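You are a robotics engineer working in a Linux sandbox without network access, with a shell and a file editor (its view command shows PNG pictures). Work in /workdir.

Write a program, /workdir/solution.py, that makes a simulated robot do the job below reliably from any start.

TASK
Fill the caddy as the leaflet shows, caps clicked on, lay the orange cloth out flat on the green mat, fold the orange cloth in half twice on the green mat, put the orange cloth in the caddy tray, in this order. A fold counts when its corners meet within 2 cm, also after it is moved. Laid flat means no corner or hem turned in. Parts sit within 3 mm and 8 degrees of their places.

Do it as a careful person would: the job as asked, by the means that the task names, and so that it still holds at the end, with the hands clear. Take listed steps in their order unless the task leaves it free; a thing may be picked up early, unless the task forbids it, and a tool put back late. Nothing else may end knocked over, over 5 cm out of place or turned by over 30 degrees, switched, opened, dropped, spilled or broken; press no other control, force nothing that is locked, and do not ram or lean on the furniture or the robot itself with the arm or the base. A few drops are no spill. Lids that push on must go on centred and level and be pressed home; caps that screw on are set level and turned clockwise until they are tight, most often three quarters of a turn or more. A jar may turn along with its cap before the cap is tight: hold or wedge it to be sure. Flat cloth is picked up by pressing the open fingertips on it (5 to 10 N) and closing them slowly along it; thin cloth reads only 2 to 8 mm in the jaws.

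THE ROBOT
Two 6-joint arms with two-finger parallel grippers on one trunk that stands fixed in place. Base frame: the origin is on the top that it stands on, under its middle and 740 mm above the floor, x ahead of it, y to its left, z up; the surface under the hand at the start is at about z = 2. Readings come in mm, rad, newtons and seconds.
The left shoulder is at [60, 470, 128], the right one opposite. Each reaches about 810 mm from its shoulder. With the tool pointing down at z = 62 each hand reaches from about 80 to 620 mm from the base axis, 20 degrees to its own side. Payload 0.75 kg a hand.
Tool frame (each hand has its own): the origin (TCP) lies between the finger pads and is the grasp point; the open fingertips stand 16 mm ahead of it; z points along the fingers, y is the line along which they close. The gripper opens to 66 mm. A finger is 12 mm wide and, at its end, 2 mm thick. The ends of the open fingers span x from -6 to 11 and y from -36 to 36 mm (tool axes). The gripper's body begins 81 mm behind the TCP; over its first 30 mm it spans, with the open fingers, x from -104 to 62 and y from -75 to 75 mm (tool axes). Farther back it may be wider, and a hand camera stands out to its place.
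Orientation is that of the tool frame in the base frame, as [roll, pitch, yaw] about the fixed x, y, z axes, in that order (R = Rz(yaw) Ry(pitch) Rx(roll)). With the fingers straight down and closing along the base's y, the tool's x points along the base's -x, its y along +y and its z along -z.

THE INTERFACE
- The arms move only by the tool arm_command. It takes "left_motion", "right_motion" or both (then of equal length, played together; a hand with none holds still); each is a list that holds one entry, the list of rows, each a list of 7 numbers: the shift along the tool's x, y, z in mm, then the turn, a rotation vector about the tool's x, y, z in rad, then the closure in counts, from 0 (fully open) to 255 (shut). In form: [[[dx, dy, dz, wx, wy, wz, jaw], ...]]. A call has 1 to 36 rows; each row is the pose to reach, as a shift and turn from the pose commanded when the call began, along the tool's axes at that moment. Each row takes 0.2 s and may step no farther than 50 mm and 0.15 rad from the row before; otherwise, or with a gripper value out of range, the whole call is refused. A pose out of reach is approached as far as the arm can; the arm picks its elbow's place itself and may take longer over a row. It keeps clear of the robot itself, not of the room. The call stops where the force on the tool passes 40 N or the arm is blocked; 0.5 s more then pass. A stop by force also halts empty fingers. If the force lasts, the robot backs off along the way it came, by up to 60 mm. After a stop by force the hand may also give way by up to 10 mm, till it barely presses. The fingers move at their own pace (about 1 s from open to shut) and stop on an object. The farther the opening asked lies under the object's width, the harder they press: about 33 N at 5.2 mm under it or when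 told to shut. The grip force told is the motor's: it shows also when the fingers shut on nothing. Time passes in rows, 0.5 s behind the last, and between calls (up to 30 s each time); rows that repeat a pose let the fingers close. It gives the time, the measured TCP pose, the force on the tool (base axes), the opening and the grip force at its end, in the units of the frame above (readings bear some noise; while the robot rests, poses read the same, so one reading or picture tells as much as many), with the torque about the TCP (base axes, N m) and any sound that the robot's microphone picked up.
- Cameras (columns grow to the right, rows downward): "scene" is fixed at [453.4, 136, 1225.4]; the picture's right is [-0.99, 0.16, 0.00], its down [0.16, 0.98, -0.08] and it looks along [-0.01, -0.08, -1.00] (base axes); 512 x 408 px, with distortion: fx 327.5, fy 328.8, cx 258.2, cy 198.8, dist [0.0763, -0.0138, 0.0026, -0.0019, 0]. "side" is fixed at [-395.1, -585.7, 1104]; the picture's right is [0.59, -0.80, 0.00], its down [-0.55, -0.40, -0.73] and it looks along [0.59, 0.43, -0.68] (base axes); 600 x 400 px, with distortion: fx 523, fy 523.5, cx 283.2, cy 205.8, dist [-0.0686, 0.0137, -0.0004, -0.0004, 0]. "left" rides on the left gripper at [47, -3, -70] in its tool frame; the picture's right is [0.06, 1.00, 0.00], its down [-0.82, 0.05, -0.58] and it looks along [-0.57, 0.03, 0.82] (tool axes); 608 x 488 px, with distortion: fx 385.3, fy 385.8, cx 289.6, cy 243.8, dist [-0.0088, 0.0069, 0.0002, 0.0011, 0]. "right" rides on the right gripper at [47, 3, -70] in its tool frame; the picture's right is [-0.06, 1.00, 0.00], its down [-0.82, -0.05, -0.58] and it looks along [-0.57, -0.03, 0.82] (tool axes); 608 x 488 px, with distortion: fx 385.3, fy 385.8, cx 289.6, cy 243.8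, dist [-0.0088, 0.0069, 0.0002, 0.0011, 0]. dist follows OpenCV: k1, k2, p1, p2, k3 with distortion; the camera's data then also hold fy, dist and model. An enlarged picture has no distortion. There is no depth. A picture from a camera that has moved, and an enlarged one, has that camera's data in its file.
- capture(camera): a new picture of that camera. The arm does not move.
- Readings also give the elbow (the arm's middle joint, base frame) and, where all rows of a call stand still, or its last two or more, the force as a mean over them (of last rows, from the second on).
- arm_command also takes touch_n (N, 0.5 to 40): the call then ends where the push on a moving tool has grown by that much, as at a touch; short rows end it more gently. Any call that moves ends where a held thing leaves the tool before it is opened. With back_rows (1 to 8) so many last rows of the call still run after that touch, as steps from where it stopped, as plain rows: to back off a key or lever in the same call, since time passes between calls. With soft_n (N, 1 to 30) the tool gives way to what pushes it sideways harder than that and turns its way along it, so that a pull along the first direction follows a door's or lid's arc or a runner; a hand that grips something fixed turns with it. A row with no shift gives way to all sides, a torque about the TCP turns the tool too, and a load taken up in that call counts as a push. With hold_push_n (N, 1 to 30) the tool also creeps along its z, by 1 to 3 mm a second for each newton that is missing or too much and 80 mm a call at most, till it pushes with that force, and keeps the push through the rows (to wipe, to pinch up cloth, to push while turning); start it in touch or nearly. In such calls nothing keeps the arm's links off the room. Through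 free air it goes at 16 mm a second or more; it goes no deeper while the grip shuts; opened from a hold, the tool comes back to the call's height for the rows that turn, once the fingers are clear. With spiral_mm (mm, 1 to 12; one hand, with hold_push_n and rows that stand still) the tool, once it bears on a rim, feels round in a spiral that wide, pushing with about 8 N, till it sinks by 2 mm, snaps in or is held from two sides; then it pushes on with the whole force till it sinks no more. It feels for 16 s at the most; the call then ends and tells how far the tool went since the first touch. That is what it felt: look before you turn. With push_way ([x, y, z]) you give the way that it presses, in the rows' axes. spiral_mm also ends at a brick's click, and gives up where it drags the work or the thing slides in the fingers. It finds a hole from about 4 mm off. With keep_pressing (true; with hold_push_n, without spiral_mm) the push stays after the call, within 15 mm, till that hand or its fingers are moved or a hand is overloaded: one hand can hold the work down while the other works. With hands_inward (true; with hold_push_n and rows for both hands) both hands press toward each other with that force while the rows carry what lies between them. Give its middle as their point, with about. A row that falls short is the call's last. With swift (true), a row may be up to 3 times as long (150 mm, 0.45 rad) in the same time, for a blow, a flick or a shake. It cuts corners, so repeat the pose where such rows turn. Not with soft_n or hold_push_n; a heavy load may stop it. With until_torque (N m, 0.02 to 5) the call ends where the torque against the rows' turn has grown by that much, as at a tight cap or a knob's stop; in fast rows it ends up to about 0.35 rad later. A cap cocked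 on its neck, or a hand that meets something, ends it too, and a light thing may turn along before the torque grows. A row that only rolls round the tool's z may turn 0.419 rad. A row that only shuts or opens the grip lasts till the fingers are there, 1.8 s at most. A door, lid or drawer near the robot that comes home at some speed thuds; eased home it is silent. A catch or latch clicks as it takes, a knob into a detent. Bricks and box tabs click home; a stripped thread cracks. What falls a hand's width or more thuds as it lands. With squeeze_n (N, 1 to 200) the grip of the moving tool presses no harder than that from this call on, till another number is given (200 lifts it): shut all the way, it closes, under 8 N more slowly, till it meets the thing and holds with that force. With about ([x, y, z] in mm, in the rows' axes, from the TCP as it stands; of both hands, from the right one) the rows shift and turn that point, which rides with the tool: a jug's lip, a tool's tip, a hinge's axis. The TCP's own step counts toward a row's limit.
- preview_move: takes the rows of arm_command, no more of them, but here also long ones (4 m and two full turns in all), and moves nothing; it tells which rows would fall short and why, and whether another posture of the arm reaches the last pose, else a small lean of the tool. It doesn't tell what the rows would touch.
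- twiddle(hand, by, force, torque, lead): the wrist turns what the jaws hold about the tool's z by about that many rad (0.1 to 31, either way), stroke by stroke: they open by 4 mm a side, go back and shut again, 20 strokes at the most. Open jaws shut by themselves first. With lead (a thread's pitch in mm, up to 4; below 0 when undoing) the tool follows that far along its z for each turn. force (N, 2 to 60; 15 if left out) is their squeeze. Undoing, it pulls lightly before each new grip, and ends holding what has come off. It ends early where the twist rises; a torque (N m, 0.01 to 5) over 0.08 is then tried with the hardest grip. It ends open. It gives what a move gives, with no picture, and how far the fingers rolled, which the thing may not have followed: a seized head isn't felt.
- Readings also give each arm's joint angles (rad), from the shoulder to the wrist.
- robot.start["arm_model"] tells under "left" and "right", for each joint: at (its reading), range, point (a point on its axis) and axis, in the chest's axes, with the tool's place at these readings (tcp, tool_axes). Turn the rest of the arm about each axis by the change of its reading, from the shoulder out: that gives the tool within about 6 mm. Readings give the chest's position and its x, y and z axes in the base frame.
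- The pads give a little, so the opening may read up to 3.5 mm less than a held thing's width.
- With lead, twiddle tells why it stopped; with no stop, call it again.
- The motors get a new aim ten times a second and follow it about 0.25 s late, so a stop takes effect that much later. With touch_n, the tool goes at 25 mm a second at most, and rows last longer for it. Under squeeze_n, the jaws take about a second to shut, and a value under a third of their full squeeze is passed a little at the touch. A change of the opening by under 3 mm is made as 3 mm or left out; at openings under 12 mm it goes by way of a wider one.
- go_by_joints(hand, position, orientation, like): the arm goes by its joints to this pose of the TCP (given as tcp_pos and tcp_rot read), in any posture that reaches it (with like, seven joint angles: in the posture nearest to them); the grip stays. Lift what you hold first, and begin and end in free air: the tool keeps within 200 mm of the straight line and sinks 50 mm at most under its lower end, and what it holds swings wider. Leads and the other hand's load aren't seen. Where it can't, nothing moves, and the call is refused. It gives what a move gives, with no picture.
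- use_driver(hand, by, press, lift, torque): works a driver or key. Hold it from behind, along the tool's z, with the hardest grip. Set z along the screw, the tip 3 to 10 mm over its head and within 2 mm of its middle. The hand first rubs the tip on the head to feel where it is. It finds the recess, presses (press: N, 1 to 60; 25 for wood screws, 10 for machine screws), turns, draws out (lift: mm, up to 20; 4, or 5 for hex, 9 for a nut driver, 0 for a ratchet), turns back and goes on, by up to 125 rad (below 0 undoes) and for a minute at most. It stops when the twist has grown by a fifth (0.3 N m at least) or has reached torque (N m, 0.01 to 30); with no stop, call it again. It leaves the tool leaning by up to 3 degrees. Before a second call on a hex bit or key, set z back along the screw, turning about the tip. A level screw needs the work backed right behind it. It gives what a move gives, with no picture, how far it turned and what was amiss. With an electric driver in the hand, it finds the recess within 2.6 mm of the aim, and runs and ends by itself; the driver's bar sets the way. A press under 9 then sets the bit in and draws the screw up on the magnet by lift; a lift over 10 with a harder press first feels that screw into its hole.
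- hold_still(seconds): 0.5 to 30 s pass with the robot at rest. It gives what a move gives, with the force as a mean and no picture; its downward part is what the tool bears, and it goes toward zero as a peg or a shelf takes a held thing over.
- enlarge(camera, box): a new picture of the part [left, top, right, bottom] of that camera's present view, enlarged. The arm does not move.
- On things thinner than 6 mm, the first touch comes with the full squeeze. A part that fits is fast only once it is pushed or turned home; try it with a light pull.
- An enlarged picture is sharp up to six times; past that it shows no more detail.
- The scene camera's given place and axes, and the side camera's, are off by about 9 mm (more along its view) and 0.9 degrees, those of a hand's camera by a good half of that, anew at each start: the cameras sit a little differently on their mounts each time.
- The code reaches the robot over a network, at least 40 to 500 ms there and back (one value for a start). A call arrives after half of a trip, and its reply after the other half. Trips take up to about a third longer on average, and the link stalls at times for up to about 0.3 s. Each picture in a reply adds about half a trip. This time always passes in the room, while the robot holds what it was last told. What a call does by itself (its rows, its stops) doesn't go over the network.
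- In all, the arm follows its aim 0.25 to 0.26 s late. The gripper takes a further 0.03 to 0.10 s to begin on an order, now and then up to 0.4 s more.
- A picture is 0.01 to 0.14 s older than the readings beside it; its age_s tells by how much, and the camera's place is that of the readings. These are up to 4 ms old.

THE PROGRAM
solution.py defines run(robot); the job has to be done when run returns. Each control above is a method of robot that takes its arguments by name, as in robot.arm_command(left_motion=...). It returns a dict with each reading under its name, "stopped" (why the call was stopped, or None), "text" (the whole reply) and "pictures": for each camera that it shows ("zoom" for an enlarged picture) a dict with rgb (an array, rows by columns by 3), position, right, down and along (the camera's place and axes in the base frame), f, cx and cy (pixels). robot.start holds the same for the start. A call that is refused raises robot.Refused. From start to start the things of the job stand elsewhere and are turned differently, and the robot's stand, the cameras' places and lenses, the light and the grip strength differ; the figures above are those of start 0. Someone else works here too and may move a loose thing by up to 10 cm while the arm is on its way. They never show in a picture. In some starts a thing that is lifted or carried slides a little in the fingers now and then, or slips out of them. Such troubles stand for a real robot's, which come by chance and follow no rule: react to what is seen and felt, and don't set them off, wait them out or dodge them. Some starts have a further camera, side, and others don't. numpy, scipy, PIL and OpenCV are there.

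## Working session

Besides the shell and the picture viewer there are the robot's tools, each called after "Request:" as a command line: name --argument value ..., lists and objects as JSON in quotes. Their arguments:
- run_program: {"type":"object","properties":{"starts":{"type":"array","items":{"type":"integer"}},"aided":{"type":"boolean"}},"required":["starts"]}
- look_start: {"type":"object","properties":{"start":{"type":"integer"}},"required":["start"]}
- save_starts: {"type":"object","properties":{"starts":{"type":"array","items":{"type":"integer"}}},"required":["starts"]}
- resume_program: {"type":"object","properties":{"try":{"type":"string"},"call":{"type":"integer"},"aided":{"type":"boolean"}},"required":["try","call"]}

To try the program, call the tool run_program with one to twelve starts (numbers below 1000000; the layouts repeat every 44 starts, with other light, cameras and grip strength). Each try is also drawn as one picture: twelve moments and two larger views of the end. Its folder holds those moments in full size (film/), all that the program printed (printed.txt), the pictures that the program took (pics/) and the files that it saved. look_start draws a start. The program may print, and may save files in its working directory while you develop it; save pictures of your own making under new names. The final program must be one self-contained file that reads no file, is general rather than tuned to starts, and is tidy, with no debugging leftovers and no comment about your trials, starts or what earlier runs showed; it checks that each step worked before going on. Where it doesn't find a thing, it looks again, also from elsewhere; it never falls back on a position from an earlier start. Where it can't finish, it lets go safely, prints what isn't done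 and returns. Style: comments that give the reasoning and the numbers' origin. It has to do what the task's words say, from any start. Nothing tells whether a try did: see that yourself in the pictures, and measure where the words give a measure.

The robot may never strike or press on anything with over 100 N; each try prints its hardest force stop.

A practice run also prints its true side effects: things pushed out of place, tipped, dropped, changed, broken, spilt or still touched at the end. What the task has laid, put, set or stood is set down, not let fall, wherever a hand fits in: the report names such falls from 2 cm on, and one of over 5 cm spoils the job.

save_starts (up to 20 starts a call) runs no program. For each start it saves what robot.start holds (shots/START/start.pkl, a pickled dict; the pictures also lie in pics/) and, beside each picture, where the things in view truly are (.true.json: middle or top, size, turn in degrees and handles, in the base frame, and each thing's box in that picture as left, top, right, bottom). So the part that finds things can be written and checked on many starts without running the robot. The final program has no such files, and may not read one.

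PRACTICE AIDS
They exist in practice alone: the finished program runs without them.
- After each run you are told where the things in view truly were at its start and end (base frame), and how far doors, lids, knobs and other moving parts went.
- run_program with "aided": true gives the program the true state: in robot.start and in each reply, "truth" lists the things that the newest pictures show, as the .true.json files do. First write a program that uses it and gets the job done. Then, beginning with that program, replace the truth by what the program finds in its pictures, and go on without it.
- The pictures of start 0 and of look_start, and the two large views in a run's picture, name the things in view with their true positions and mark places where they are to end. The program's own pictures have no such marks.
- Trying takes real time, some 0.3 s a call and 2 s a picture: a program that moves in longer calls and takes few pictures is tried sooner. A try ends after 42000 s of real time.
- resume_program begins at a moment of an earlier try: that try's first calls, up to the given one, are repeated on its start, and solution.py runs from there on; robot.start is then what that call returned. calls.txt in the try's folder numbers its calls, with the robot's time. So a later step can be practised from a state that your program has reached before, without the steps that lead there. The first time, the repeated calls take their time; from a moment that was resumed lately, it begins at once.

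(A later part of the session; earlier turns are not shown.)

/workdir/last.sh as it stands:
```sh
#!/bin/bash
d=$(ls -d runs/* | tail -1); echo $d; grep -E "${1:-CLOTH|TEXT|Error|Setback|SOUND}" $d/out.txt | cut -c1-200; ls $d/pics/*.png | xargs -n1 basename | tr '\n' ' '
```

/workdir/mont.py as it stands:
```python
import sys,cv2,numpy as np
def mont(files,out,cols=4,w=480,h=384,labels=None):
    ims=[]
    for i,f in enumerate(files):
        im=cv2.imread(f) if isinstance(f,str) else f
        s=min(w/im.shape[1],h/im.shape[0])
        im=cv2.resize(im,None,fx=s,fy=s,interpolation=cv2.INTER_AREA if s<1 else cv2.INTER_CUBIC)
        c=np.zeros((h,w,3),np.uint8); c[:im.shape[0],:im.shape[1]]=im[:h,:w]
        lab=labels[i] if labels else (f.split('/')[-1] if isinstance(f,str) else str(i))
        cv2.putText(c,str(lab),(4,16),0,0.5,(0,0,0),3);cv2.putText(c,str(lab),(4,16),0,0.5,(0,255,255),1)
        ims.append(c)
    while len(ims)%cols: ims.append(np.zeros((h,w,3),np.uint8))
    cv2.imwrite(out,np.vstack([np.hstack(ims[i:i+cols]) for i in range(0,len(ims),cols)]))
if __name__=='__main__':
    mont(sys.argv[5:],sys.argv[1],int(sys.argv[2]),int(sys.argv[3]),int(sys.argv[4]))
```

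```bash
cd /workdir && cat src/e_cloth.py && cat x5lib.py x17.py x4.py
```

```text
# ---------------------------------------------------------------------------
# The cloth: its outline on the table, and pinching, trailing and laying it.
# ---------------------------------------------------------------------------

CLOTH_SIDE, CLOTH_TOP = 275.0, 3.0
TIP = np.array([3.0, 0.0, 16.0])  # midway between the fingertips' ends, in the tool's axes
PINCH_WIDTH = 36.0
DRAG_LAG = 6.0  # how far a pressed hand trails its command


def largest(mask):
    count, labels, stats, _ = cv2.connectedComponentsWithStats(mask.astype(np.uint8))
    return labels == 1 + np.argmax(stats[1:, cv2.CC_STAT_AREA]) if count > 1 else mask


def cloth_and_table(rgb):
    """Where a picture shows the cloth, and where it shows the bare mat, table or caddy."""
    smooth = cv2.GaussianBlur(rgb.astype(np.float32), (0, 0), 0.7)
    cloth = grown(orange(rgb), 1) & (smooth[..., 0] > 1.12 * smooth[..., 1])
    cloth = binary_fill_holes(cv2.morphologyEx(cloth.astype(np.uint8), cv2.MORPH_OPEN, np.ones((2, 2))))
    return cloth, grown(green(rgb) | blue(rgb), 2) & ~cloth & ~grown(robot_mask(rgb), 3)


class Outline:
    """The cloth's footprint, from pictures taken from several sides, in cells of 1 mm."""

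    def __init__(self, cameras, around, half=330, z=CLOTH_TOP):
        self.cameras, self.z = cameras, z
        self.origin = at_height(np.round(around) - half, z)
        size = (2 * half + 1,) * 2
        points = self.origin + np.stack([*np.indices(size), np.zeros(size)], -1)
        self.covered, self.bare = [], []
        for camera in cameras:
            pixels = camera.project(points)
            for views, mask in zip((self.covered, self.bare), cloth_and_table(camera.rgb)):
                views.append(sample(np.pad(mask, 1).astype(np.float32), pixels + 1) > 0.5)
        # What stands high seems to lie farther off, so only what no picture shows bare is counted.
        self.mask = largest(np.any(self.covered, 0) & ~np.any(self.bare, 0) & (points[..., 0] < 600))
        self.cells = points[self.mask]
        self.area = len(self.cells)
        if self.area > 100:
            self.middle = self.cells.mean(0)
            self.inside = distance_transform_edt(self.mask) - distance_transform_edt(~self.mask)
            contour = max(cv2.findContours(self.mask.astype(np.uint8), cv2.RETR_EXTERNAL, cv2.CHAIN_APPROX_NONE)[0], key=len)
            self.rim = self.world(contour[:, 0, ::-1])
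            self.vertices = self.world(cv2.approxPolyDP(cv2.convexHull(contour), 5.0, True)[:, 0, ::-1])

    def world(self, cells):
        return self.origin + np.c_[cells, np.zeros(len(cells))]

    def inward(self, vertex):
        """The bisector of the footprint's corner at this vertex."""
        near = self.cells[length(self.cells - vertex) < 35]
        return unit(near.mean(0) - vertex)

    def depth(self, points):
        """How far these points lie inside the footprint."""
        return sample(self.inside, (np.asarray(points) - self.origin)[..., 1::-1])

    def pinch_near(self, vertex, along, width=PINCH_WIDTH):
        """The spot nearest to a vertex where both fingertips, `width` apart, stand on cloth."""
        offsets = np.stack([*np.indices((61, 61)) * 2.0 - 60, np.zeros((61, 61))], -1).reshape(-1, 3)
        feet = np.array([a * width / 2 * along + b * 5 * np.cross(Z, along) for a in (-1, 1) for b in (-1, 1)])
        shortfall = np.maximum(0, 5 - self.depth(vertex + offsets[:, None] + feet)).mean(1)
        return vertex + offsets[np.argmin(length(offsets) + 8 * shortfall)]


def hand_at(arm, tip, yaw, grounded=False, tilt=0.0):
    """The pose with the fingertips at `tip`, leaning as little as the reach asks; None beyond it.

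    On the table the hand leans only about the line of its fingertips, so that both touch.
    A `tilt` about that line is wanted for its own sake.
    """
    own = arm.heading(tip)
    for lean in np.arange(0, 0.61 if grounded else 1.01, 0.05):
        axes = tool_axes(yaw, lean * np.sign(np.cos(yaw - own))) if grounded else tool_axes(own, lean, own - yaw)
        axes = axes @ turn(-Y * tilt)
        pose = tip - axes @ TIP, axes
        if arm.reaches(pose, 0.7):
            return pose
    return None


class Pinch:
    """One fingertip stays at `anchor`, and the other comes to it from `anchor + width * out`."""

    def __init__(self, arm, anchor, out, yaw, vertex=None, width=PINCH_WIDTH):
        self.arm, self.anchor, self.out, self.yaw, self.vertex, self.width = arm, anchor, out, yaw, vertex, width

    def moved(self, anchor, angle=0.0):
        return Pinch(self.arm, anchor, turn(Z * angle) @ self.out, self.yaw + angle, width=self.width)

    def open_pose(self, height=0.0, grounded=True):
        return hand_at(self.arm, self.anchor + self.out * self.width / 2 + Z * height, self.yaw, grounded)

    def pose(self, height=0.0, grounded=False, tilt=0.0):
        return hand_at(self.arm, self.anchor + Z * height, self.yaw, grounded, tilt)


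def plan_pinch(arm, outline, vertex, out, angle=0.0, width=PINCH_WIDTH):
    """The fingers close along `out`, or as near to that as the reach allows.

    Of the two yaws that do so, the hand takes the one that suits a later turn by `angle`.
    """
    own = arm.heading(vertex) - angle / 2
    for twist in (0, 0.25, -0.25, 0.5, -0.5, 0.75, -0.75):
        along = turn(Z * twist) @ out
        yaw = own + wrap(2 * (bearing(along) + np.pi / 2 - own)) / 2
        pinch = Pinch(arm, outline.pinch_near(vertex, along, width) - along * width / 2, along, yaw, vertex, width)
        if pinch.open_pose(0) and pinch.open_pose(45) and pinch.pose(0, True):
            return pinch
    return None


class ClothWork:
    def __init__(self, rig):
        self.rig, self.mat = rig, rig.mat
        # The cloth is laid toward the robot and toward its middle line, where both arms reach well.
        self.spot = self.mat.world([-15, np.clip(-self.mat.place[1], -45, 45), CLOTH_TOP])

    def look(self, around):
        rig, views = self.rig, {}
        for arm in rig.arms:
            poses = [rig.view_of(arm, around, 0, lean, 0, 470, 0.1) for lean in np.arange(0.0, 0.9, 0.1)]
            views[arm] = next((pose for pose in poses if arm.reaches(pose, 0.6)), rig.home(arm))
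        rig.swing(views, jaws={arm: 0 for arm in rig.arms})
        return Outline([rig.look(arm) for arm in rig.arms], around)

    def press(self, pinches, force=6):
        """Sets the open fingertips on the cloth."""
        rig, arms = self.rig, [p.arm for p in pinches]
        rig.swing({**{arm: rig.home(arm) for arm in rig.arms}, **{p.arm: p.open_pose(110, False) for p in pinches}})
        for p in pinches:
            # A look from close by tells best where the vertex is, and whether it is still there.
            close = Outline([rig.picture(p.arm)], p.vertex, 90)
            if close.area < 500 or abs(close.depth([p.vertex])[0]) > 20:
                raise Setback("the cloth is not where it was")
            better = close.pinch_near(p.vertex, p.out, p.width) - p.out * p.width / 2
            print('  refine', better - p.anchor)
            p.anchor = better
        rig.move({p.arm: [p.open_pose(45)] for p in pinches}, jaws={p.arm: jaw_for(p.width) for p in pinches})
        grounds = {p.arm: p.open_pose() for p in pinches}
        rig.move({arm: [(place - 5 * axes[:, 2], axes)] for arm, (place, axes) in grounds.items()}, speed=100, free=False)
        rig.stay({arm: arm.jaw for arm in arms}, rows=3, hold_push_n=force)

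    def take(self, pinches, force=6):
        """Presses the open fingertips on the cloth and closes them along it."""
        self.press(pinches, force)
        self.slide({p.arm: (-(p.width / 2 + DRAG_LAG) * p.out, SHUT) for p in pinches}, hold_push_n=force)
        self.note("shut")
        if any(p.arm.width < 0.7 for p in pinches):
            raise Setback("the pinch missed the cloth")

    def slide(self, orders, **options):
        """Each hand shifts, and slowly works its fingers meanwhile; orders are (shift, jaw)."""
        rows = {}
        for arm, (shift, jaw) in orders.items():
            arm.jaw = jaw
            rows[arm] = [tuple((place + share * shift, axes) for place, axes in (arm.reading, arm.aim))
                         for share in np.linspace(0.2, 1, 7)[1:]]
        self.rig.send(rows, gradually=True, **options)
        for arm in orders:
            arm.goal, arm.target = arm.q, None

    def release(self, pinches, force=5):
        """Undoes the pinches: pressed fingers that open spread the ridge between them flat again."""
        if force:
            self.rig.stay({p.arm: SHUT for p in pinches}, rows=2, hold_push_n=force)
        self.slide({p.arm: ((p.width / 2 + (DRAG_LAG if force else 0)) * p.out, jaw_for(p.width + 3)) for p in pinches},
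                   **({"hold_push_n": force} if force else {}))
        self.note("open")
        self.rig.move({p.arm: [(p.arm.pose[0] - 45 * p.arm.pose[1][:, 2], p.arm.pose[1]), p.open_pose(120, False)]
                       for p in pinches})

    def trail(self, arm, outline, vertex):
        """Hangs the cloth from one vertex and trails it out across the mat."""
        way = -np.sign(arm.shoulder[1]) * Y
        options = [plan_pinch(arm, outline, vertex, turn(Z * angle) @ outline.inward(vertex))
                   for angle in (2.36, -2.36, 1.57)]
        pinch = min(filter(None, options), key=lambda p: length(p.anchor + p.out * p.width / 2 - vertex))
        self.take([pinch])
        end = self.spot + 110 * way - 20 * X
        start = end - 420 * way
        self.rig.move({arm: [pinch.pose(40, True), pinch.moved((pinch.anchor + start) / 2).pose(220),
                             pinch.moved(start).pose(375)]}, speed=160, rest=2)
        self.note("hang")
        laid = pinch.moved(end)
        self.rig.move({arm: [pinch.moved(end - 230 * way).pose(170), pinch.moved(end - 40 * way).pose(15),
                             laid.pose(10)]}, speed=150, free=False)
        self.release([laid], 0)

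    def plan_pair(self, outline, first, second, angle=0.0):
        line = unit(first - second)
        pinches = [plan_pinch(arm, outline, vertex, out, angle)
                   for arm, vertex, out in zip(self.rig.arms, (first, second), (line, -line))]
        return None if None in pinches or length(pinches[0].anchor - pinches[1].anchor) < 135 else pinches

    def plan_lay(self, outline, first, second, slack):
        """Pinches at two vertices, and the stages by which they take up `slack` and lay the cloth."""
        if first[1] < second[1]:
            first, second = second, first
        pinches = self.plan_pair(outline, first, second, wrap(bearing(self.mat.axes[:, 1]) - bearing(first - second)))
        return pinches and self.lay_paths(outline, pinches, slack) and (outline, pinches, slack)

    def lay_paths(self, outline, pinches, slack):
        line, middle = pinches[0].anchor - pinches[1].anchor, (pinches[0].anchor + pinches[1].anchor) / 2
        angle = wrap(bearing(self.mat.axes[:, 1]) - bearing(line))
        # The hands lead and the cloth follows them, with the same face up as before.
        lead = self.mat.axes[:, 0] * np.sign((middle - outline.middle) @ np.cross(line, Z))
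        end = self.spot + (CLOTH_SIDE / 2 - 10) * lead
        start = end - (340 if lead[0] > 0 else 290) * lead

        def held(place, share):
            half = turn(Z * angle * share) @ unit(line) * (length(line) + slack * share) / 2
            return [p.moved(place + side * half, angle * share) for p, side in zip(pinches, (1, -1))]

        stages = [(held(middle, 0), 40, False)]
        stages += [(held(middle + (start - middle) * share, share), min(280, 60 + 330 * share), False)
                   for share in (0.25, 0.5, 0.75, 1)]
        stages += [(held((start + end) / 2, 1), 115, False), (held(end - 35 * lead, 1), 14, True), (held(end, 1), 5, True)]
        paths = {p.arm: [pair[k].pose(height, grounded) for pair, height, grounded in stages] for k, p in enumerate(pinches)}
        return None if any(pose is None for path in paths.values() for pose in path) else (paths, held(end, 1))

    def lay(self, outline, pinches, slack):
        self.take(pinches)
        paths, ends = self.lay_paths(outline, pinches, slack)
        self.rig.move({arm: path[:5] for arm, path in paths.items()}, speed=160, turning=0.8, rest=2, free=False)
        self.note("hang2")
        self.rig.move({arm: path[5:] for arm, path in paths.items()}, speed=130, free=False)
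        self.note("laid")
        self.release(ends)

    def smooth(self, outline, first, second, force=4):
        """Presses a hand on each of two corners and wipes them away from the cloth's middle."""
        pinches = []
        for arm, vertex in zip(self.rig.arms, (first, second)):
            out = unit(vertex - outline.middle)
            pinches.append(plan_pinch(arm, outline, vertex, np.cross(Z, out), width=30))
        self.press(pinches, force)
        self.slide({p.arm: (30 * unit(p.vertex - outline.middle), p.arm.jaw) for p in pinches}, hold_push_n=force)
        self.rig.move({p.arm: [(p.arm.pose[0] - 45 * p.arm.pose[1][:, 2], p.arm.pose[1])] for p in pinches})

    def fold(self, pinches, shifts, tilt, force, height):
        """Carries the pinches over by these shifts, on an arch that leaves the lower half at rest."""
        self.take(pinches, self.pinch_force)
        paths = {}
        for p, shift in zip(pinches, shifts):
            back = -np.sign(level(p.yaw) @ shift)
            paths[p.arm] = [p.moved(p.anchor + share * shift).pose(rise * length(shift) + height * share, share == 1,
                                                                   tilt * back * share)
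                            for share, rise in ((0.04, 0.12), (0.22, 0.3), (0.5, 0.38), (0.8, 0.24), (0.95, 0.08), (1, 0))]
        self.rig.move(paths, speed=100, free=False)
        self.note("over")
        self.release([p.moved(p.anchor + shift) for p, shift in zip(pinches, shifts)], force)

    def note(self, tag):
        pass
import os
def square_of(o,w):
    """corners: far-left, far-right, near-right, near-left"""
    return [o.rim[np.argmax(o.rim@w.mat.axes@d)] for d in ([1,1,0],[1,-1,0],[-1,-1,0],[-1,1,0])]
def P(tip,axes): return (np.array(tip,float)-axes@TIP,axes)
def grab(rig,spots,width,force,tag):
    """spots: arm->(tip,axes); symmetric pinch"""
    rig.swing({**{a:rig.home(a) for a in rig.arms},**{a:P(t-110*ax[:,2],ax) for a,(t,ax) in spots.items()}})
    rig.move({a:[P(t-35*ax[:,2],ax)] for a,(t,ax) in spots.items()},jaws={a:jaw_for(width) for a in spots})
    rig.settle(list(spots),1.5,2)
    rig.move({a:[P(t-5*ax[:,2],ax)] for a,(t,ax) in spots.items()},speed=100,free=False)
    return shut(rig,list(spots),force,tag)
def shut(rig,arms,force,tag):
    rig.stay({a:a.jaw for a in arms},rows=3,hold_push_n=force)
    rig.stay({a:SHUT for a in arms},rows=4,gradually=True,hold_push_n=force)
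    tcloth(tag+' shut %s'%[a.width for a in arms])
def midfold(rig,w,spots,lead,end,tilt,tag,drop=137):
< truncated lines 277-285 >
...e'); save_outline(o,tag); return o
def scoop(rig,w,arm,edge,out,yaw,depth,gap,dip,force,tag,lean=0):
    ax=turn(np.cross(Z,out)*dip)@tool_axes(yaw,lean); wd=depth+gap; t=edge+out*(gap-depth)/2
    rig.swing({arm:P(t+110*Z,ax)}); rig.move({arm:[P(t+35*Z,ax)]},jaws={arm:jaw_for(wd)}); rig.settle([arm],1.5,2)
    rig.move({arm:[P(t+4*Z,ax)]},speed=100,free=False); rig.stay({arm:arm.jaw},rows=3,hold_push_n=force)
    w.slide({arm:(-(wd/2+4)*out,SHUT)},hold_push_n=force); tcloth(tag+' %s'%arm.width)
    return edge-depth*out,ax
def fold2_lay(rig,w,spots,y=40):
    L,R=rig.arms; mid=np.mean([t for t,_ in spots.values()],0); end=at_height((mid[0],y),4); lead=Y; start=end-155*lead
    def st(place,tl,tr): return {arm:P(place+t-mid,turn(np.cross(Z,lead)*(tl if arm is L else tr))@ax) for arm,(t,ax) in spots.items()}
    def path(S): return {arm:[s[arm] for s in S] for arm in spots}
    rig.move(path([st(mid+50*Z,0,-.1),st((mid+start)/2+120*Z,.2,-.1),st(start+165*Z,.4,-.1)]),speed=120,rest=2,free=False); tcloth('hang'); film('side',start+60*Z,180)
    rig.move(path([st(end-103*lead+93*Z,.4,-.1),st(end-35*lead+25*Z,.4,-.2),st(end+8*Z,.4,-.25)]),speed=100,free=False); tcloth('laid')
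    rig.stay({a:jaw_for(16) for a in spots},rows=3)
    rig.move(path([st(end+10*lead+35*Z,.4,-.35),st(end+10*lead+110*Z,.3,-.45)]),speed=100,free=False)
    for a in rig.arms: rig.fix_aim(a)
    o=w.look(at_height(end-68*lead,3)); tcloth('f2 done'); save_outline(o,'f2'); return o
def carry(rig,w,o):
    L,R=rig.arms; FL,FR,NR,NL=square_of(o,w); u=unit(FL-NL); out=np.cross(Z,u); e=(FL+NL)/2; e=o.rim[np.argmin(length(o.rim-e))]
    rig.swing({R:rig.home(R)})
    t,ax=scoop(rig,w,L,e+Z,out,bearing(u),26,10,.08,6,'spine'); film('side',t,130)
    c=rig.caddy; tray=c.world(TRAY_MIDDLE); rim=tray-96*Y; end=tray+55*Y; ax=tool_axes(c.place[2]); T=lambda k:turn(-X*k)@ax
    rig.move({L:[P(t+[0,15,25],T(.3)),P(at_height(rim-45*Y,70),T(.5)),P(at_height(rim+30*Y,70),T(.5))]},speed=90,free=False); tcloth('rim'); film('side',rim,160)
    rig.move({L:[P(at_height(end-50*Y,45),T(.4)),P(at_height(end,12),T(.3))]},speed=90,free=False); tcloth('in')
    rig.stay({L:jaw_for(20)},rows=3); rig.move({L:[P(at_height(end+5*Y,60),T(.3)),P(at_height(end,150),T(0))]},speed=90,free=False)
    rig.swing({L:rig.view_of(L,tray,0,0,0,350)}); rig.picture(L); tcloth('tray')
def spread(tag):
    C=tcloth(tag); d=length(C[:,None]-C[None]); print('  SPREAD',tag,round(d.max(),1)); return d.max()
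def near_rim(o,p): return o.rim[np.argmin(length(o.rim-p))]
def lay2(rig,w,spots,y0=0,shots=True,gap=2,extra=.3):
    """spots: tips/axes of both hands on the spine. Lift, yaw so that the spine runs along y, lay toward +x"""
    L,R=rig.arms; mid=np.mean([t for t,_ in spots.values()],0); v=spots[R][0]-spots[L][0]; v[2]=0; ang=wrap(-np.pi/2-bearing(v)); d=length(v)+gap
    def pair(place,k,tilt):
        Q=turn(Z*ang*k); T=turn(np.cross(Z,X)*tilt)
        return {a:P(np.array(place,float)+Q@unit(v)*d/2*s,T@turn(X*extra*k*(s>0))@Q@spots[a][1]) for a,s in((L,-1),(R,1))}
    def path(S): return {arm:[s[arm] for s in S] for arm in rig.arms}
    rig.move(path([pair(at_height(mid,50),0,0),pair(at_height(mid,165),0,0)]),speed=110,rest=2,free=False); spread('hang1')
    rig.move(path([pair((240,y0,170),.5,0),pair((190,y0,165),1,.2)]),speed=110,rest=3,free=False); spread('hang2')
    if shots: film('side',np.array([180,y0,90]),170); film('scene',np.array([180,y0,90]),170)
    rig.move(path([pair((205,y0,135),1,.3),pair((295,y0,95),1,.4),pair((360,y0,25),1,.5),pair((390,y0,10),1,.5)]),speed=100,free=False); spread('laid')
    rig.stay({a:jaw_for(20) for a in rig.arms},rows=3)
    rig.move(path([pair((408,y0,35),1,.5),pair((408,y0,110),1,.2)]),speed=100,free=False)
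    for a in rig.arms: rig.fix_aim(a)
    o=w.look(at_height((340,y0),3)); spread('f2 done'); save_outline(o,'f2'); return o
def fold1(rig,w,o,xend=300,y=-30):
    L,R=rig.arms; FL,FR,NR,NL=square_of(o,w); M1,M2=(FL+NL)/2,(FR+NR)/2; v=unit(M1-M2); a=bearing(v)
    spots={L:(M1-11*v,tool_axes(a-np.pi,.2)),R:(M2+11*v,tool_axes(a,.2))}
    grab(rig,spots,30,7,'f1')
    return midfold(rig,w,spots,np.cross(Z,v),at_height((xend,y),3),0.6,'f1')
def tip_of(arm): return arm.pose[0]+arm.pose[1]@TIP
def pinch_c(rig,w,o,width=34,lean=.55,inset=12):
    L,R=rig.arms; FL,FR,NR,NL=square_of(o,w); C=(NL+NR)/2; u=unit((FL+FR)/2-C); C=near_rim(o,C); ax=tool_axes(bearing(u),lean)
    rig.swing({R:rig.home(R),L:P(C+inset*u-110*ax[:,2],ax)})
    for k in range(4):
        if k:
            o2=Outline([rig.picture(L)],C,120); line=C+np.arange(-30,40.)[:,None]*u; C=line[np.argmax(o2.depth(line)>0)]
        t=C+inset*u+Z
        rig.move({L:[P(t+28*Z,ax)]},jaws={L:jaw_for(width+3*k)}); rig.settle([L],1.5,2); rig.move({L:[P(t+3*Z,ax)]},speed=60,free=False)
        way=(L.aim[1].T@-Z).tolist()
        rig.stay({L:L.jaw},rows=3,hold_push_n=7,push_way=way); p0=tip_of(L); rig.stay({L:SHUT},rows=5,gradually=True,hold_push_n=7,push_way=way); tcloth('C %s at %s moved %s'%(L.width,p0-t,tip_of(L)-p0))
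        if L.width>.7: return tip_of(L),ax,u
        rig.move({L:[P(t+40*Z,ax),P(t-110*ax[:,2],ax)]},jaws={L:0},free=False)
    raise Setback('C')
def press_pinch(rig,spots,width,force=7,tag=''):
    rig.move({a:[P(t+28*Z,ax)] for a,(t,ax) in spots.items()},jaws={a:jaw_for(width) for a in spots}); rig.settle(list(spots),1.5,2)
    rig.move({a:[P(t+3*Z,ax)] for a,(t,ax) in spots.items()},speed=60,free=False)
    a=list(spots)[0]; o=dict(push_way=(a.aim[1].T@-Z).tolist()) if len(spots)==1 else {}
    rig.stay({a:a.jaw for a in spots},rows=3,hold_push_n=force,**o); p0=tip_of(a); rig.stay({a:SHUT for a in spots},rows=5,gradually=True,hold_push_n=force,**o)
    tcloth('%s %s at %s moved %s'%(tag,[a.width for a in spots],p0-spots[a][0],tip_of(a)-p0))
def eased(arm,tip,axes):
    for lean in np.arange(0,.71,.05):
        pose=P(tip,turn(np.cross(level(arm.heading(tip)),Z)*lean)@axes)
        if arm.reaches(pose,.7): break
    if lean>0 and DEV.get('dry'): print('eased',arm.name,tip,round(lean,2))
    return pose
def hang_lay(rig,spots,end,lead,way,gap=0,tag=''):
    L,R=rig.arms; mid=np.mean([t for t,_ in spots.values()],0); v=at_height(spots[R][0]-spots[L][0],0); d=length(v)+gap
    ang=wrap(2*(bearing(lead)+np.pi/2-bearing(v)))/2
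    def pair(place,k,tilt):
        Q=turn(Z*ang*k); T=turn(np.cross(Z,lead)*tilt)
        return {a:eased(a,np.array(place,float)+Q@unit(v)*d/2*s,T@Q@spots[a][1]) for a,s in((L,-1),(R,1))}
    def path(S): return {arm:[s[arm] for s in S] for arm in rig.arms}
    S=[pair(at_height(end-b*lead,z),1,t) for b,z,t in way]; start=end-way[0][0]*lead
    rig.move(path([pair(at_height(mid,50),0,0),pair(at_height(mid+.15*(start-mid),160),0,0)]),speed=110,rest=1,free=False); spread(tag+' hang1')
    rig.move(path([pair(at_height((mid+start)/2,168),.5,way[0][2]/2),S[0]]),speed=110,rest=3,free=False); spread(tag+' hang2')
    rig.move(path(S[1:]),speed=100,free=False); spread(tag+' laid')
    rig.stay({a:jaw_for(16) for a in rig.arms},rows=3); t=way[-1][2]
    rig.move(path([pair(at_height(end+22*lead,35),1,t),pair(at_height(end+25*lead,110),1,t/2)]),speed=100,free=False)
    for a in rig.arms: rig.fix_aim(a)
def corners_along(o,u):
    v=np.cross(Z,u); return [o.rim[np.argmax(o.rim@d)] for d in (u+v,u-v,-u-v,-u+v)]
def edge_along(o,p,u,back=30):
    line=p+np.arange(-back,back+10.)[:,None]*u; return line[np.argmax(o.depth(line)>0)]
def fold1y(rig,w,o,u,centre):
    L,R=rig.arms; FL,FR,NR,NL=square_of(o,w); M1,M2=(FL+NL)/2,(FR+NR)/2; v=unit(M1-M2); a=bearing(v)
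    spots={L:(M1-11*v,tool_axes(a-np.pi,.2)),R:(M2+11*v,tool_axes(a,.2))}
    rig.swing({a:P(t-110*ax[:,2],ax) for a,(t,ax) in spots.items()}); press_pinch(rig,spots,30,7,'f1')
    hang_lay(rig,spots,centre-55*u,-u,[(162,167,.4),(103,96,.5),(35,28,.6),(0,11,.6)],0,'f1')
    o=w.look(centre); tcloth('f1 done'); save_outline(o,'f1'); return o
def fold2w(rig,w,o,u,lean=.75,shots=True):
    L,R=rig.arms; FL,FR,NR,NL=corners_along(o,u); C=(NL+NR)/2; M=(FL+FR)/2; u=unit(M-C); a=bearing(u); C,M=edge_along(o,C,u),edge_along(o,M,-u)
    axl=tool_axes(a,.7); tp=M-55*u+Z; axr=tool_axes(a+np.pi,lean)
    rig.swing({R:rig.home(R),L:P(tp-110*axl[:,2],axl)}); press_pinch(rig,{L:(tp,axl)},34,6,'top'); tp=tip_of(L)
    rig.move({L:[P(at_height(tp-4*u,30),axl),P(at_height(tp-24*u,48),axl)]},speed=60,free=False); tcloth('peeled')
    tr=M-14*u; rig.swing({R:P(tr-110*axr[:,2],axr)})
    if shots: rig.picture(R)
    press_pinch(rig,{R:(tr,axr)},30,7,'low'); tr=tip_of(R)
    rig.move({L:[P(at_height(tp,42),axl),P(at_height(tp,26),axl)]},speed=50,free=False); tcloth('returned')
    rig.stay({L:jaw_for(22)},rows=2); rig.move({L:[P(at_height(tp,26)-50*axl[:,2],axl)]},free=False); axl=tool_axes(a,.55); rig.move({L:[P(C-90*axl[:,2],axl)]},jaws={L:0},free=False); rig.fix_aim(L); tcloth('left off')
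    if shots: rig.picture(R)
    for k in range(3):
        C=edge_along(Outline([rig.picture(L)],C,120),C,u); press_pinch(rig,{L:(C+11*u+Z,axl)},34+3*k,7,'C')
        if L.width>.7: break
        rig.move({L:[P(C+40*Z,axl),P(C-90*axl[:,2],axl)]},jaws={L:0},free=False)
    hang_lay(rig,{L:(tip_of(L),axl),R:(tr,axr)},at_height((390,-30),3),X,[(200,165,.1),(185,135,.2),(95,95,.3),(30,27,.3),(0,12,.3)],2,'f2')
    o=w.look(at_height((340,-30),3)); spread('f2 done'); save_outline(o,'f2'); return o
def wipe(rig,arm,t,ax,shift,force=3,width=34,tag=''):
    rig.move({arm:[P(t+30*Z,ax)]},jaws={arm:jaw_for(width)}); rig.move({arm:[P(t+4*Z,ax)]},speed=60,free=False)
    o=dict(hold_push_n=force,push_way=(arm.aim[1].T@-Z).tolist()); rig.stay({arm:arm.jaw},rows=2,**o); p0=tip_of(arm); todo=shift*1.0
    for k in range(3):
        step=todo+unit(todo)*(3 if k==0 else 0)
        rig.send({arm:[tuple((p+s*step,A) for p,A in(arm.reading,arm.aim)) for s in (.3,.6,1,1)]},**o); arm.goal,arm.target=arm.q,None
        got=at_height(tip_of(arm)-p0,0); todo=unit(shift)*(length(shift)-got@unit(shift))
        if length(shift)-got@unit(shift)<2.5: break
    tcloth('%s moved %s in %d'%(tag,got,k+1)); p=tip_of(arm); rig.move({arm:[P(p+35*Z,ax)]},speed=80,free=False); rig.fix_aim(arm)
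def rel(tag,u):
    C=tcloth(); Q=np.array([u,np.cross(Z,u)]); print('  REL',tag,'top-low',(Q@(C[2]-C[1])).round(),(Q@(C[3]-C[0])).round())
def fold2w(rig,w,o,u,lean=.75,shots=True,peel=15):
    L,R=rig.arms; FL,FR,NR,NL=corners_along(o,u); C=(NL+NR)/2; M=(FL+FR)/2; u=unit(M-C); a=bearing(u); C,M=edge_along(o,C,u),edge_along(o,M,-u)
    axl=tool_axes(a,.55); tp=M-58*u+Z; axr=tool_axes(a+np.pi,lean); rel('start',u)
    rig.swing({R:rig.home(R),L:P(tp-110*axl[:,2],axl)}); wipe(rig,L,tp,axl,-peel*u,tag='peel'); rel('peeled',u)
    tr=M-11*u; rig.swing({R:P(tr-110*axr[:,2],axr),L:P(tp-30*u+50*Z,axl)})
    o2=Outline([rig.picture(R)],M,120); M2=edge_along(o2,M,-u); print('  M moved',(M2-M)@u); tr=M2-11*u
    press_pinch(rig,{R:(tr,axr)},30,7,'low'); tr=tip_of(R); rel('low',u)
    if shots: rig.picture(L)
    wipe(rig,L,tp-(peel+6)*u,axl,(peel-2)*u,width=40,tag='restore'); rel('restored',u)
    rig.move({L:[P(C-90*axl[:,2],axl)]},jaws={L:0})
    for k in range(3):
        C=edge_along(Outline([rig.picture(L)],C,120),C,u); press_pinch(rig,{L:(C+11*u+Z,axl)},32+3*k,7,'C'); rel('C',u)
        if L.width>.7: break
        rig.move({L:[P(C+40*Z,axl),P(C-90*axl[:,2],axl)]},jaws={L:0},free=False)
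    hang_lay(rig,{L:(tip_of(L),axl),R:(tr,axr)},at_height((390,-30),3),X,[(200,165,.1),(185,135,.2),(95,95,.3),(30,27,.3),(0,12,.3)],2,'f2')
    o=w.look(at_height((340,-30),3)); spread('f2 done'); save_outline(o,'f2'); return o
def job(rig):
    w=ClothWork(rig); u=level(-np.pi/4); fold2w(rig,w,w.look(w.spot),u)
def run(robot): resume_run(robot,job,'028_start4',124)
def _note(self,tag):
    tcloth(tag)
    if tag in('hang2','over'): film('side',np.mean(tcloth(),0),200); film('scene',np.mean(tcloth(),0),200)
ClothWork.note=_note
def square_of(o,w):
    """corners: far-left, far-right, near-right, near-left"""
    return [o.rim[np.argmax(o.rim@w.mat.axes@d)] for d in ([1,1,0],[1,-1,0],[-1,-1,0],[-1,1,0])]
def flatten(rig,w):
    r=rig.robot; around=at_height(tw(r.truth['orange cloth']['centre']),3)
    for rnd in range(8):
        o=w.look(around); C=tcloth('round %d area %d'%(rnd,o.area)); around=w.spot
        V=o.vertices; d=length(V[:,None]-C[None]); true=(d.min(1)<12)&(d.min(1)<=d.min(0)[d.argmin(1)]); idx=d.argmin(1); clean=true&(C[idx,2]<6)
        if true.sum()==4 and r.truth['orange cloth']['lies_open']>.86:
            save_outline(o,'flat'); print('FLAT sides',length(C-np.roll(C,1,0))); return o
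        best=(0,None)
        for i in range(len(V)):
            for j in range(i):
                D=length(V[i]-V[j]); adj=true[i] and true[j] and (idx[i]-idx[j])%2==1
                if D<190 or D>380 or rnd==0 or o.area<24000: continue
                s=(o.rim-V[i])@np.cross(Z,unit(V[j]-V[i])); over=min(s.max(),-s.min())
                sc=300+60*(int(true[i])+int(true[j])+int(clean[i])+int(clean[j]))+100*adj-1.5*over-abs(D-270)-30*abs(unit(V[i]-V[j])[0])
                if sc>best[0]:
                    pp=w.plan_lay(o,V[i],V[j],max(0,280-D) if adj else 0)
                    if pp: best=(sc,pp,i,j,adj,D)
        try:
            if best[1]:
                sc,pp,i,j,adj,D=best; print('  PAIR',V[i],V[j],'adj',adj,'D',D,'score',sc)
                save_outline(o,'pair',[(p.vertex,p.anchor) for p in pp[1]]); w.lay(*pp)
            else:
                k=np.argmax(true*100+length(V-o.middle)-1000*(length(V-rig.right.shoulder)>600)); print('  SINGLE',V[k]); save_outline(o,'single',[(V[k],V[k])])
                w.trail(rig.right,o,V[k]); around=w.spot-60*Y
        except Setback as e:
            print('  SETBACK',e); rig.stay({a:0 for a in rig.arms}); rig.go_home(rig.arms); around=at_height(o.middle,3)
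def folds(rig,w,o,var):
    tilt,force,height=[(0.7,0,10),(0.3,5,5),(0,0,10)][var%3]; w.pinch_force=6; print('VARIANT',tilt,force,height)
    FL,FR,NR,NL=square_of(o,w); pp=w.plan_pair(o,FL,FR)
    w.fold(pp,[NL-FL+20*w.mat.axes[:,0],NR-FR+20*w.mat.axes[:,0]],tilt,force,height)
    o=w.look(w.spot); tcloth('fold1'); save_outline(o,'fold1')
    FL,FR,NR,NL=square_of(o,w); m=(FR+NR)/2; m=o.rim[np.argmin(length(o.rim-m))]; w.pinch_force=[6,10][var//3%2]
    p=plan_pinch(rig.right,o,m,unit(FR-NR)); w.fold([p],[(FL+NL)/2-m-20*w.mat.axes[:,1]],0,force,height+4)
    o=w.look(w.spot); tcloth('fold2'); save_outline(o,'fold2')
def job(rig):
    r=rig.robot; r.quiet=True; rig.survey(); r.quiet=False; w=ClothWork(rig)
    var={206:0,208:1,304:2,239:3,235:4,505:5}.get(int(r.truth['screen spray']['centre'][1]),0)
    o=flatten(rig,w)
    if o is None: return
    if var%2==0:
        FL,FR,NR,NL=square_of(o,w); w.smooth(o,NL,FR); tcloth('smooth1'); w.smooth(o,FL,NR)
    else:
        FL,FR,NR,NL=square_of(o,w); w.smooth(o,NL,NR); tcloth('smooth1'); w.smooth(o,FL,FR)
    o=w.look(w.spot); tcloth('smooth2 area %d'%o.area); save_outline(o,'smooth')
    folds(rig,w,o,var)
def run(robot): dev_run(robot,job)
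```

Request:
resume_program --try "028_start4" --call 124 --aided true

```text
start 4: the program ran to its end; ended at 302 s after 43 calls; force stops 0; side effects: none; picture: runs/029_start4/film.png
truly, at the start (base frame, mm): screen spray middle [591.0, 235.0, 45.0], turned 178.0 degrees; putty pot middle [669.0, 275.0, 22.0], turned -3.0 degrees; red dust brush middle [560.0, 317.0, 39.0], turned -81.0 degrees; yellow swab tube middle [461.0, 411.0, 35.0], turned 150.0 degrees; teal spray cap middle [656.0, -19.0, 13.0], turned -50.0 degrees; purple pot cap middle [680.0, 442.0, 5.0], turned -62.0 degrees; black tube cap middle [689.0, 157.0, 7.0], turned 75.0 degrees; orange cloth middle [283.0, -396.0, 15.0], its own corners [[262.0, -416.0, 1.0], [351.0, -465.0, 1.0], [293.0, -464.0, 33.0], [276.0, -298.0, 1.0]], 21% lying open; green mat top [374.0, -40.0, 2.0], turned -90.0 degrees; caddy tray top [306.0, 280.0, 4.0], turned -90.0 degrees; yellow mended phone middle [467.0, 755.0, 77.0], turned -90.0 degrees; green mended phone middle [467.0, 675.0, 77.0], turned -90.0 degrees; test charger middle [345.0, 795.0, 19.0], turned -90.0 degrees; blue mended phone middle [467.0, 835.0, 77.0], turned -90.0 degrees; black mended phone middle [467.0, 595.0, 77.0], turned -90.0 degrees; charging lead plug middle [324.0, 602.0, 4.0], turned 0.0 degrees
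truly, at the end (base frame, mm): screen spray middle [591.0, 235.0, 45.0], turned 178.0 degrees; putty pot middle [669.0, 275.0, 22.0], turned -3.0 degrees; red dust brush middle [560.0, 317.0, 39.0], turned -81.0 degrees; yellow swab tube middle [461.0, 411.0, 35.0], turned 150.0 degrees; teal spray cap middle [656.0, -19.0, 13.0], turned -50.0 degrees; purple pot cap middle [680.0, 442.0, 5.0], turned -62.0 degrees; black tube cap middle [689.0, 157.0, 7.0], turned 75.0 degrees; orange cloth middle [321.0, -27.0, 6.0], its own corners [[252.0, -94.0, 5.0], [252.0, -92.0, 5.0], [259.0, -90.0, 7.0], [257.0, -83.0, 3.0]], 26% lying open; green mat top [374.0, -40.0, 2.0], turned -90.0 degrees; caddy tray top [306.0, 280.0, 4.0], turned -90.0 degrees; care caddy middle [337.0, 280.0, 12.0], turned -90.0 degrees
```

```bash
cd /workdir && ./last.sh "CLOTH|TEXT|Error|Setback|Refused|REL|moved|SPREAD f2 d"
```

```text
runs/029_start4
  #2 sight left n=259 share=1.00 tip moved [ 0.3 -0.4  0.5] rot 0.10
  #3 sight right n=346 share=0.96 tip moved [0.1 0.4 0.4] rot 0.07
  REL start top-low [2. 2.] [-1. -2.]
  CLOTH peel moved [-5.4 12.3  0. ] in 1 [[499, 2, 3], [298, -189, 3], [306, -182, 4], [490, 3, 7]] 0.51 19.0
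  REL peeled top-low [ 0. 12.] [-8. -6.]
  M moved -1.9999999999999503
  CLOTH low [2.3] at [1.7 0.1 6. ] moved [0.5 2.  0.2] [[497, -13, 3], [321, -185, 3], [325, -179, 4], [486, -9, 7]] 0.49 21.0
  REL low top-low [-2.  7.] [-10.  -6.]
  CLOTH restore moved [  7.4 -10.6   0. ] in 1 [[497, -13, 3], [321, -185, 3], [327, -184, 3], [491, -13, 7]] 0.48 23.0
  REL restored top-low [3. 6.] [-4. -4.]
  CLOTH C [5.1] at [-0.7  1.1  2.7] moved [ 2.9 -0.4  0.8] [[494, -10, 3], [308, -176, 3], [313, -171, 4], [486, -9, 7]] 0.45 26.0
  REL C top-low [-0.  7.] [-6. -5.]
  CLOTH f2 hang1 [[374, -84, 22], [364, -84, 24], [353, -90, 32], [370, -73, 29]] 0.09 171.0
  CLOTH f2 hang2 [[194, -103, 32], [182, -90, 34], [163, -89, 43], [194, -87, 38]] 0.1 174.0
  CLOTH f2 laid [[259, -96, 4], [259, -94, 5], [266, -92, 6], [264, -84, 3]] 0.25 22.0
  #42 sight left n=242 share=0.98 tip moved [0.4 0.  0.1] rot 0.06
  #43 sight right n=384 share=0.97 tip moved [ 0.3 -0.   0.6] rot 0.03
  CLOTH f2 done [[259, -95, 5], [259, -93, 5], [266, -91, 7], [264, -84, 3]] 0.26 23.0
  SPREAD f2 done 12.2
156_right.png 158_left.png 159_right.png 170_right.png 178_left.png 187_left.png 203_left.png 204_right.png 
```

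```bash
cd /workdir; ls runs/029_start4/*.pkl; d=runs/029_start4/pics; python3 mont.py v/m.png 3 500 400 $d/170_right.png $d/178_left.png $d/187_left.png $d/203_left.png $d/204_right.png $d/159_right.png
```

```text
runs/029_start4/log.pkl
runs/029_start4/o167.pkl
runs/029_start4/s167.pkl
```

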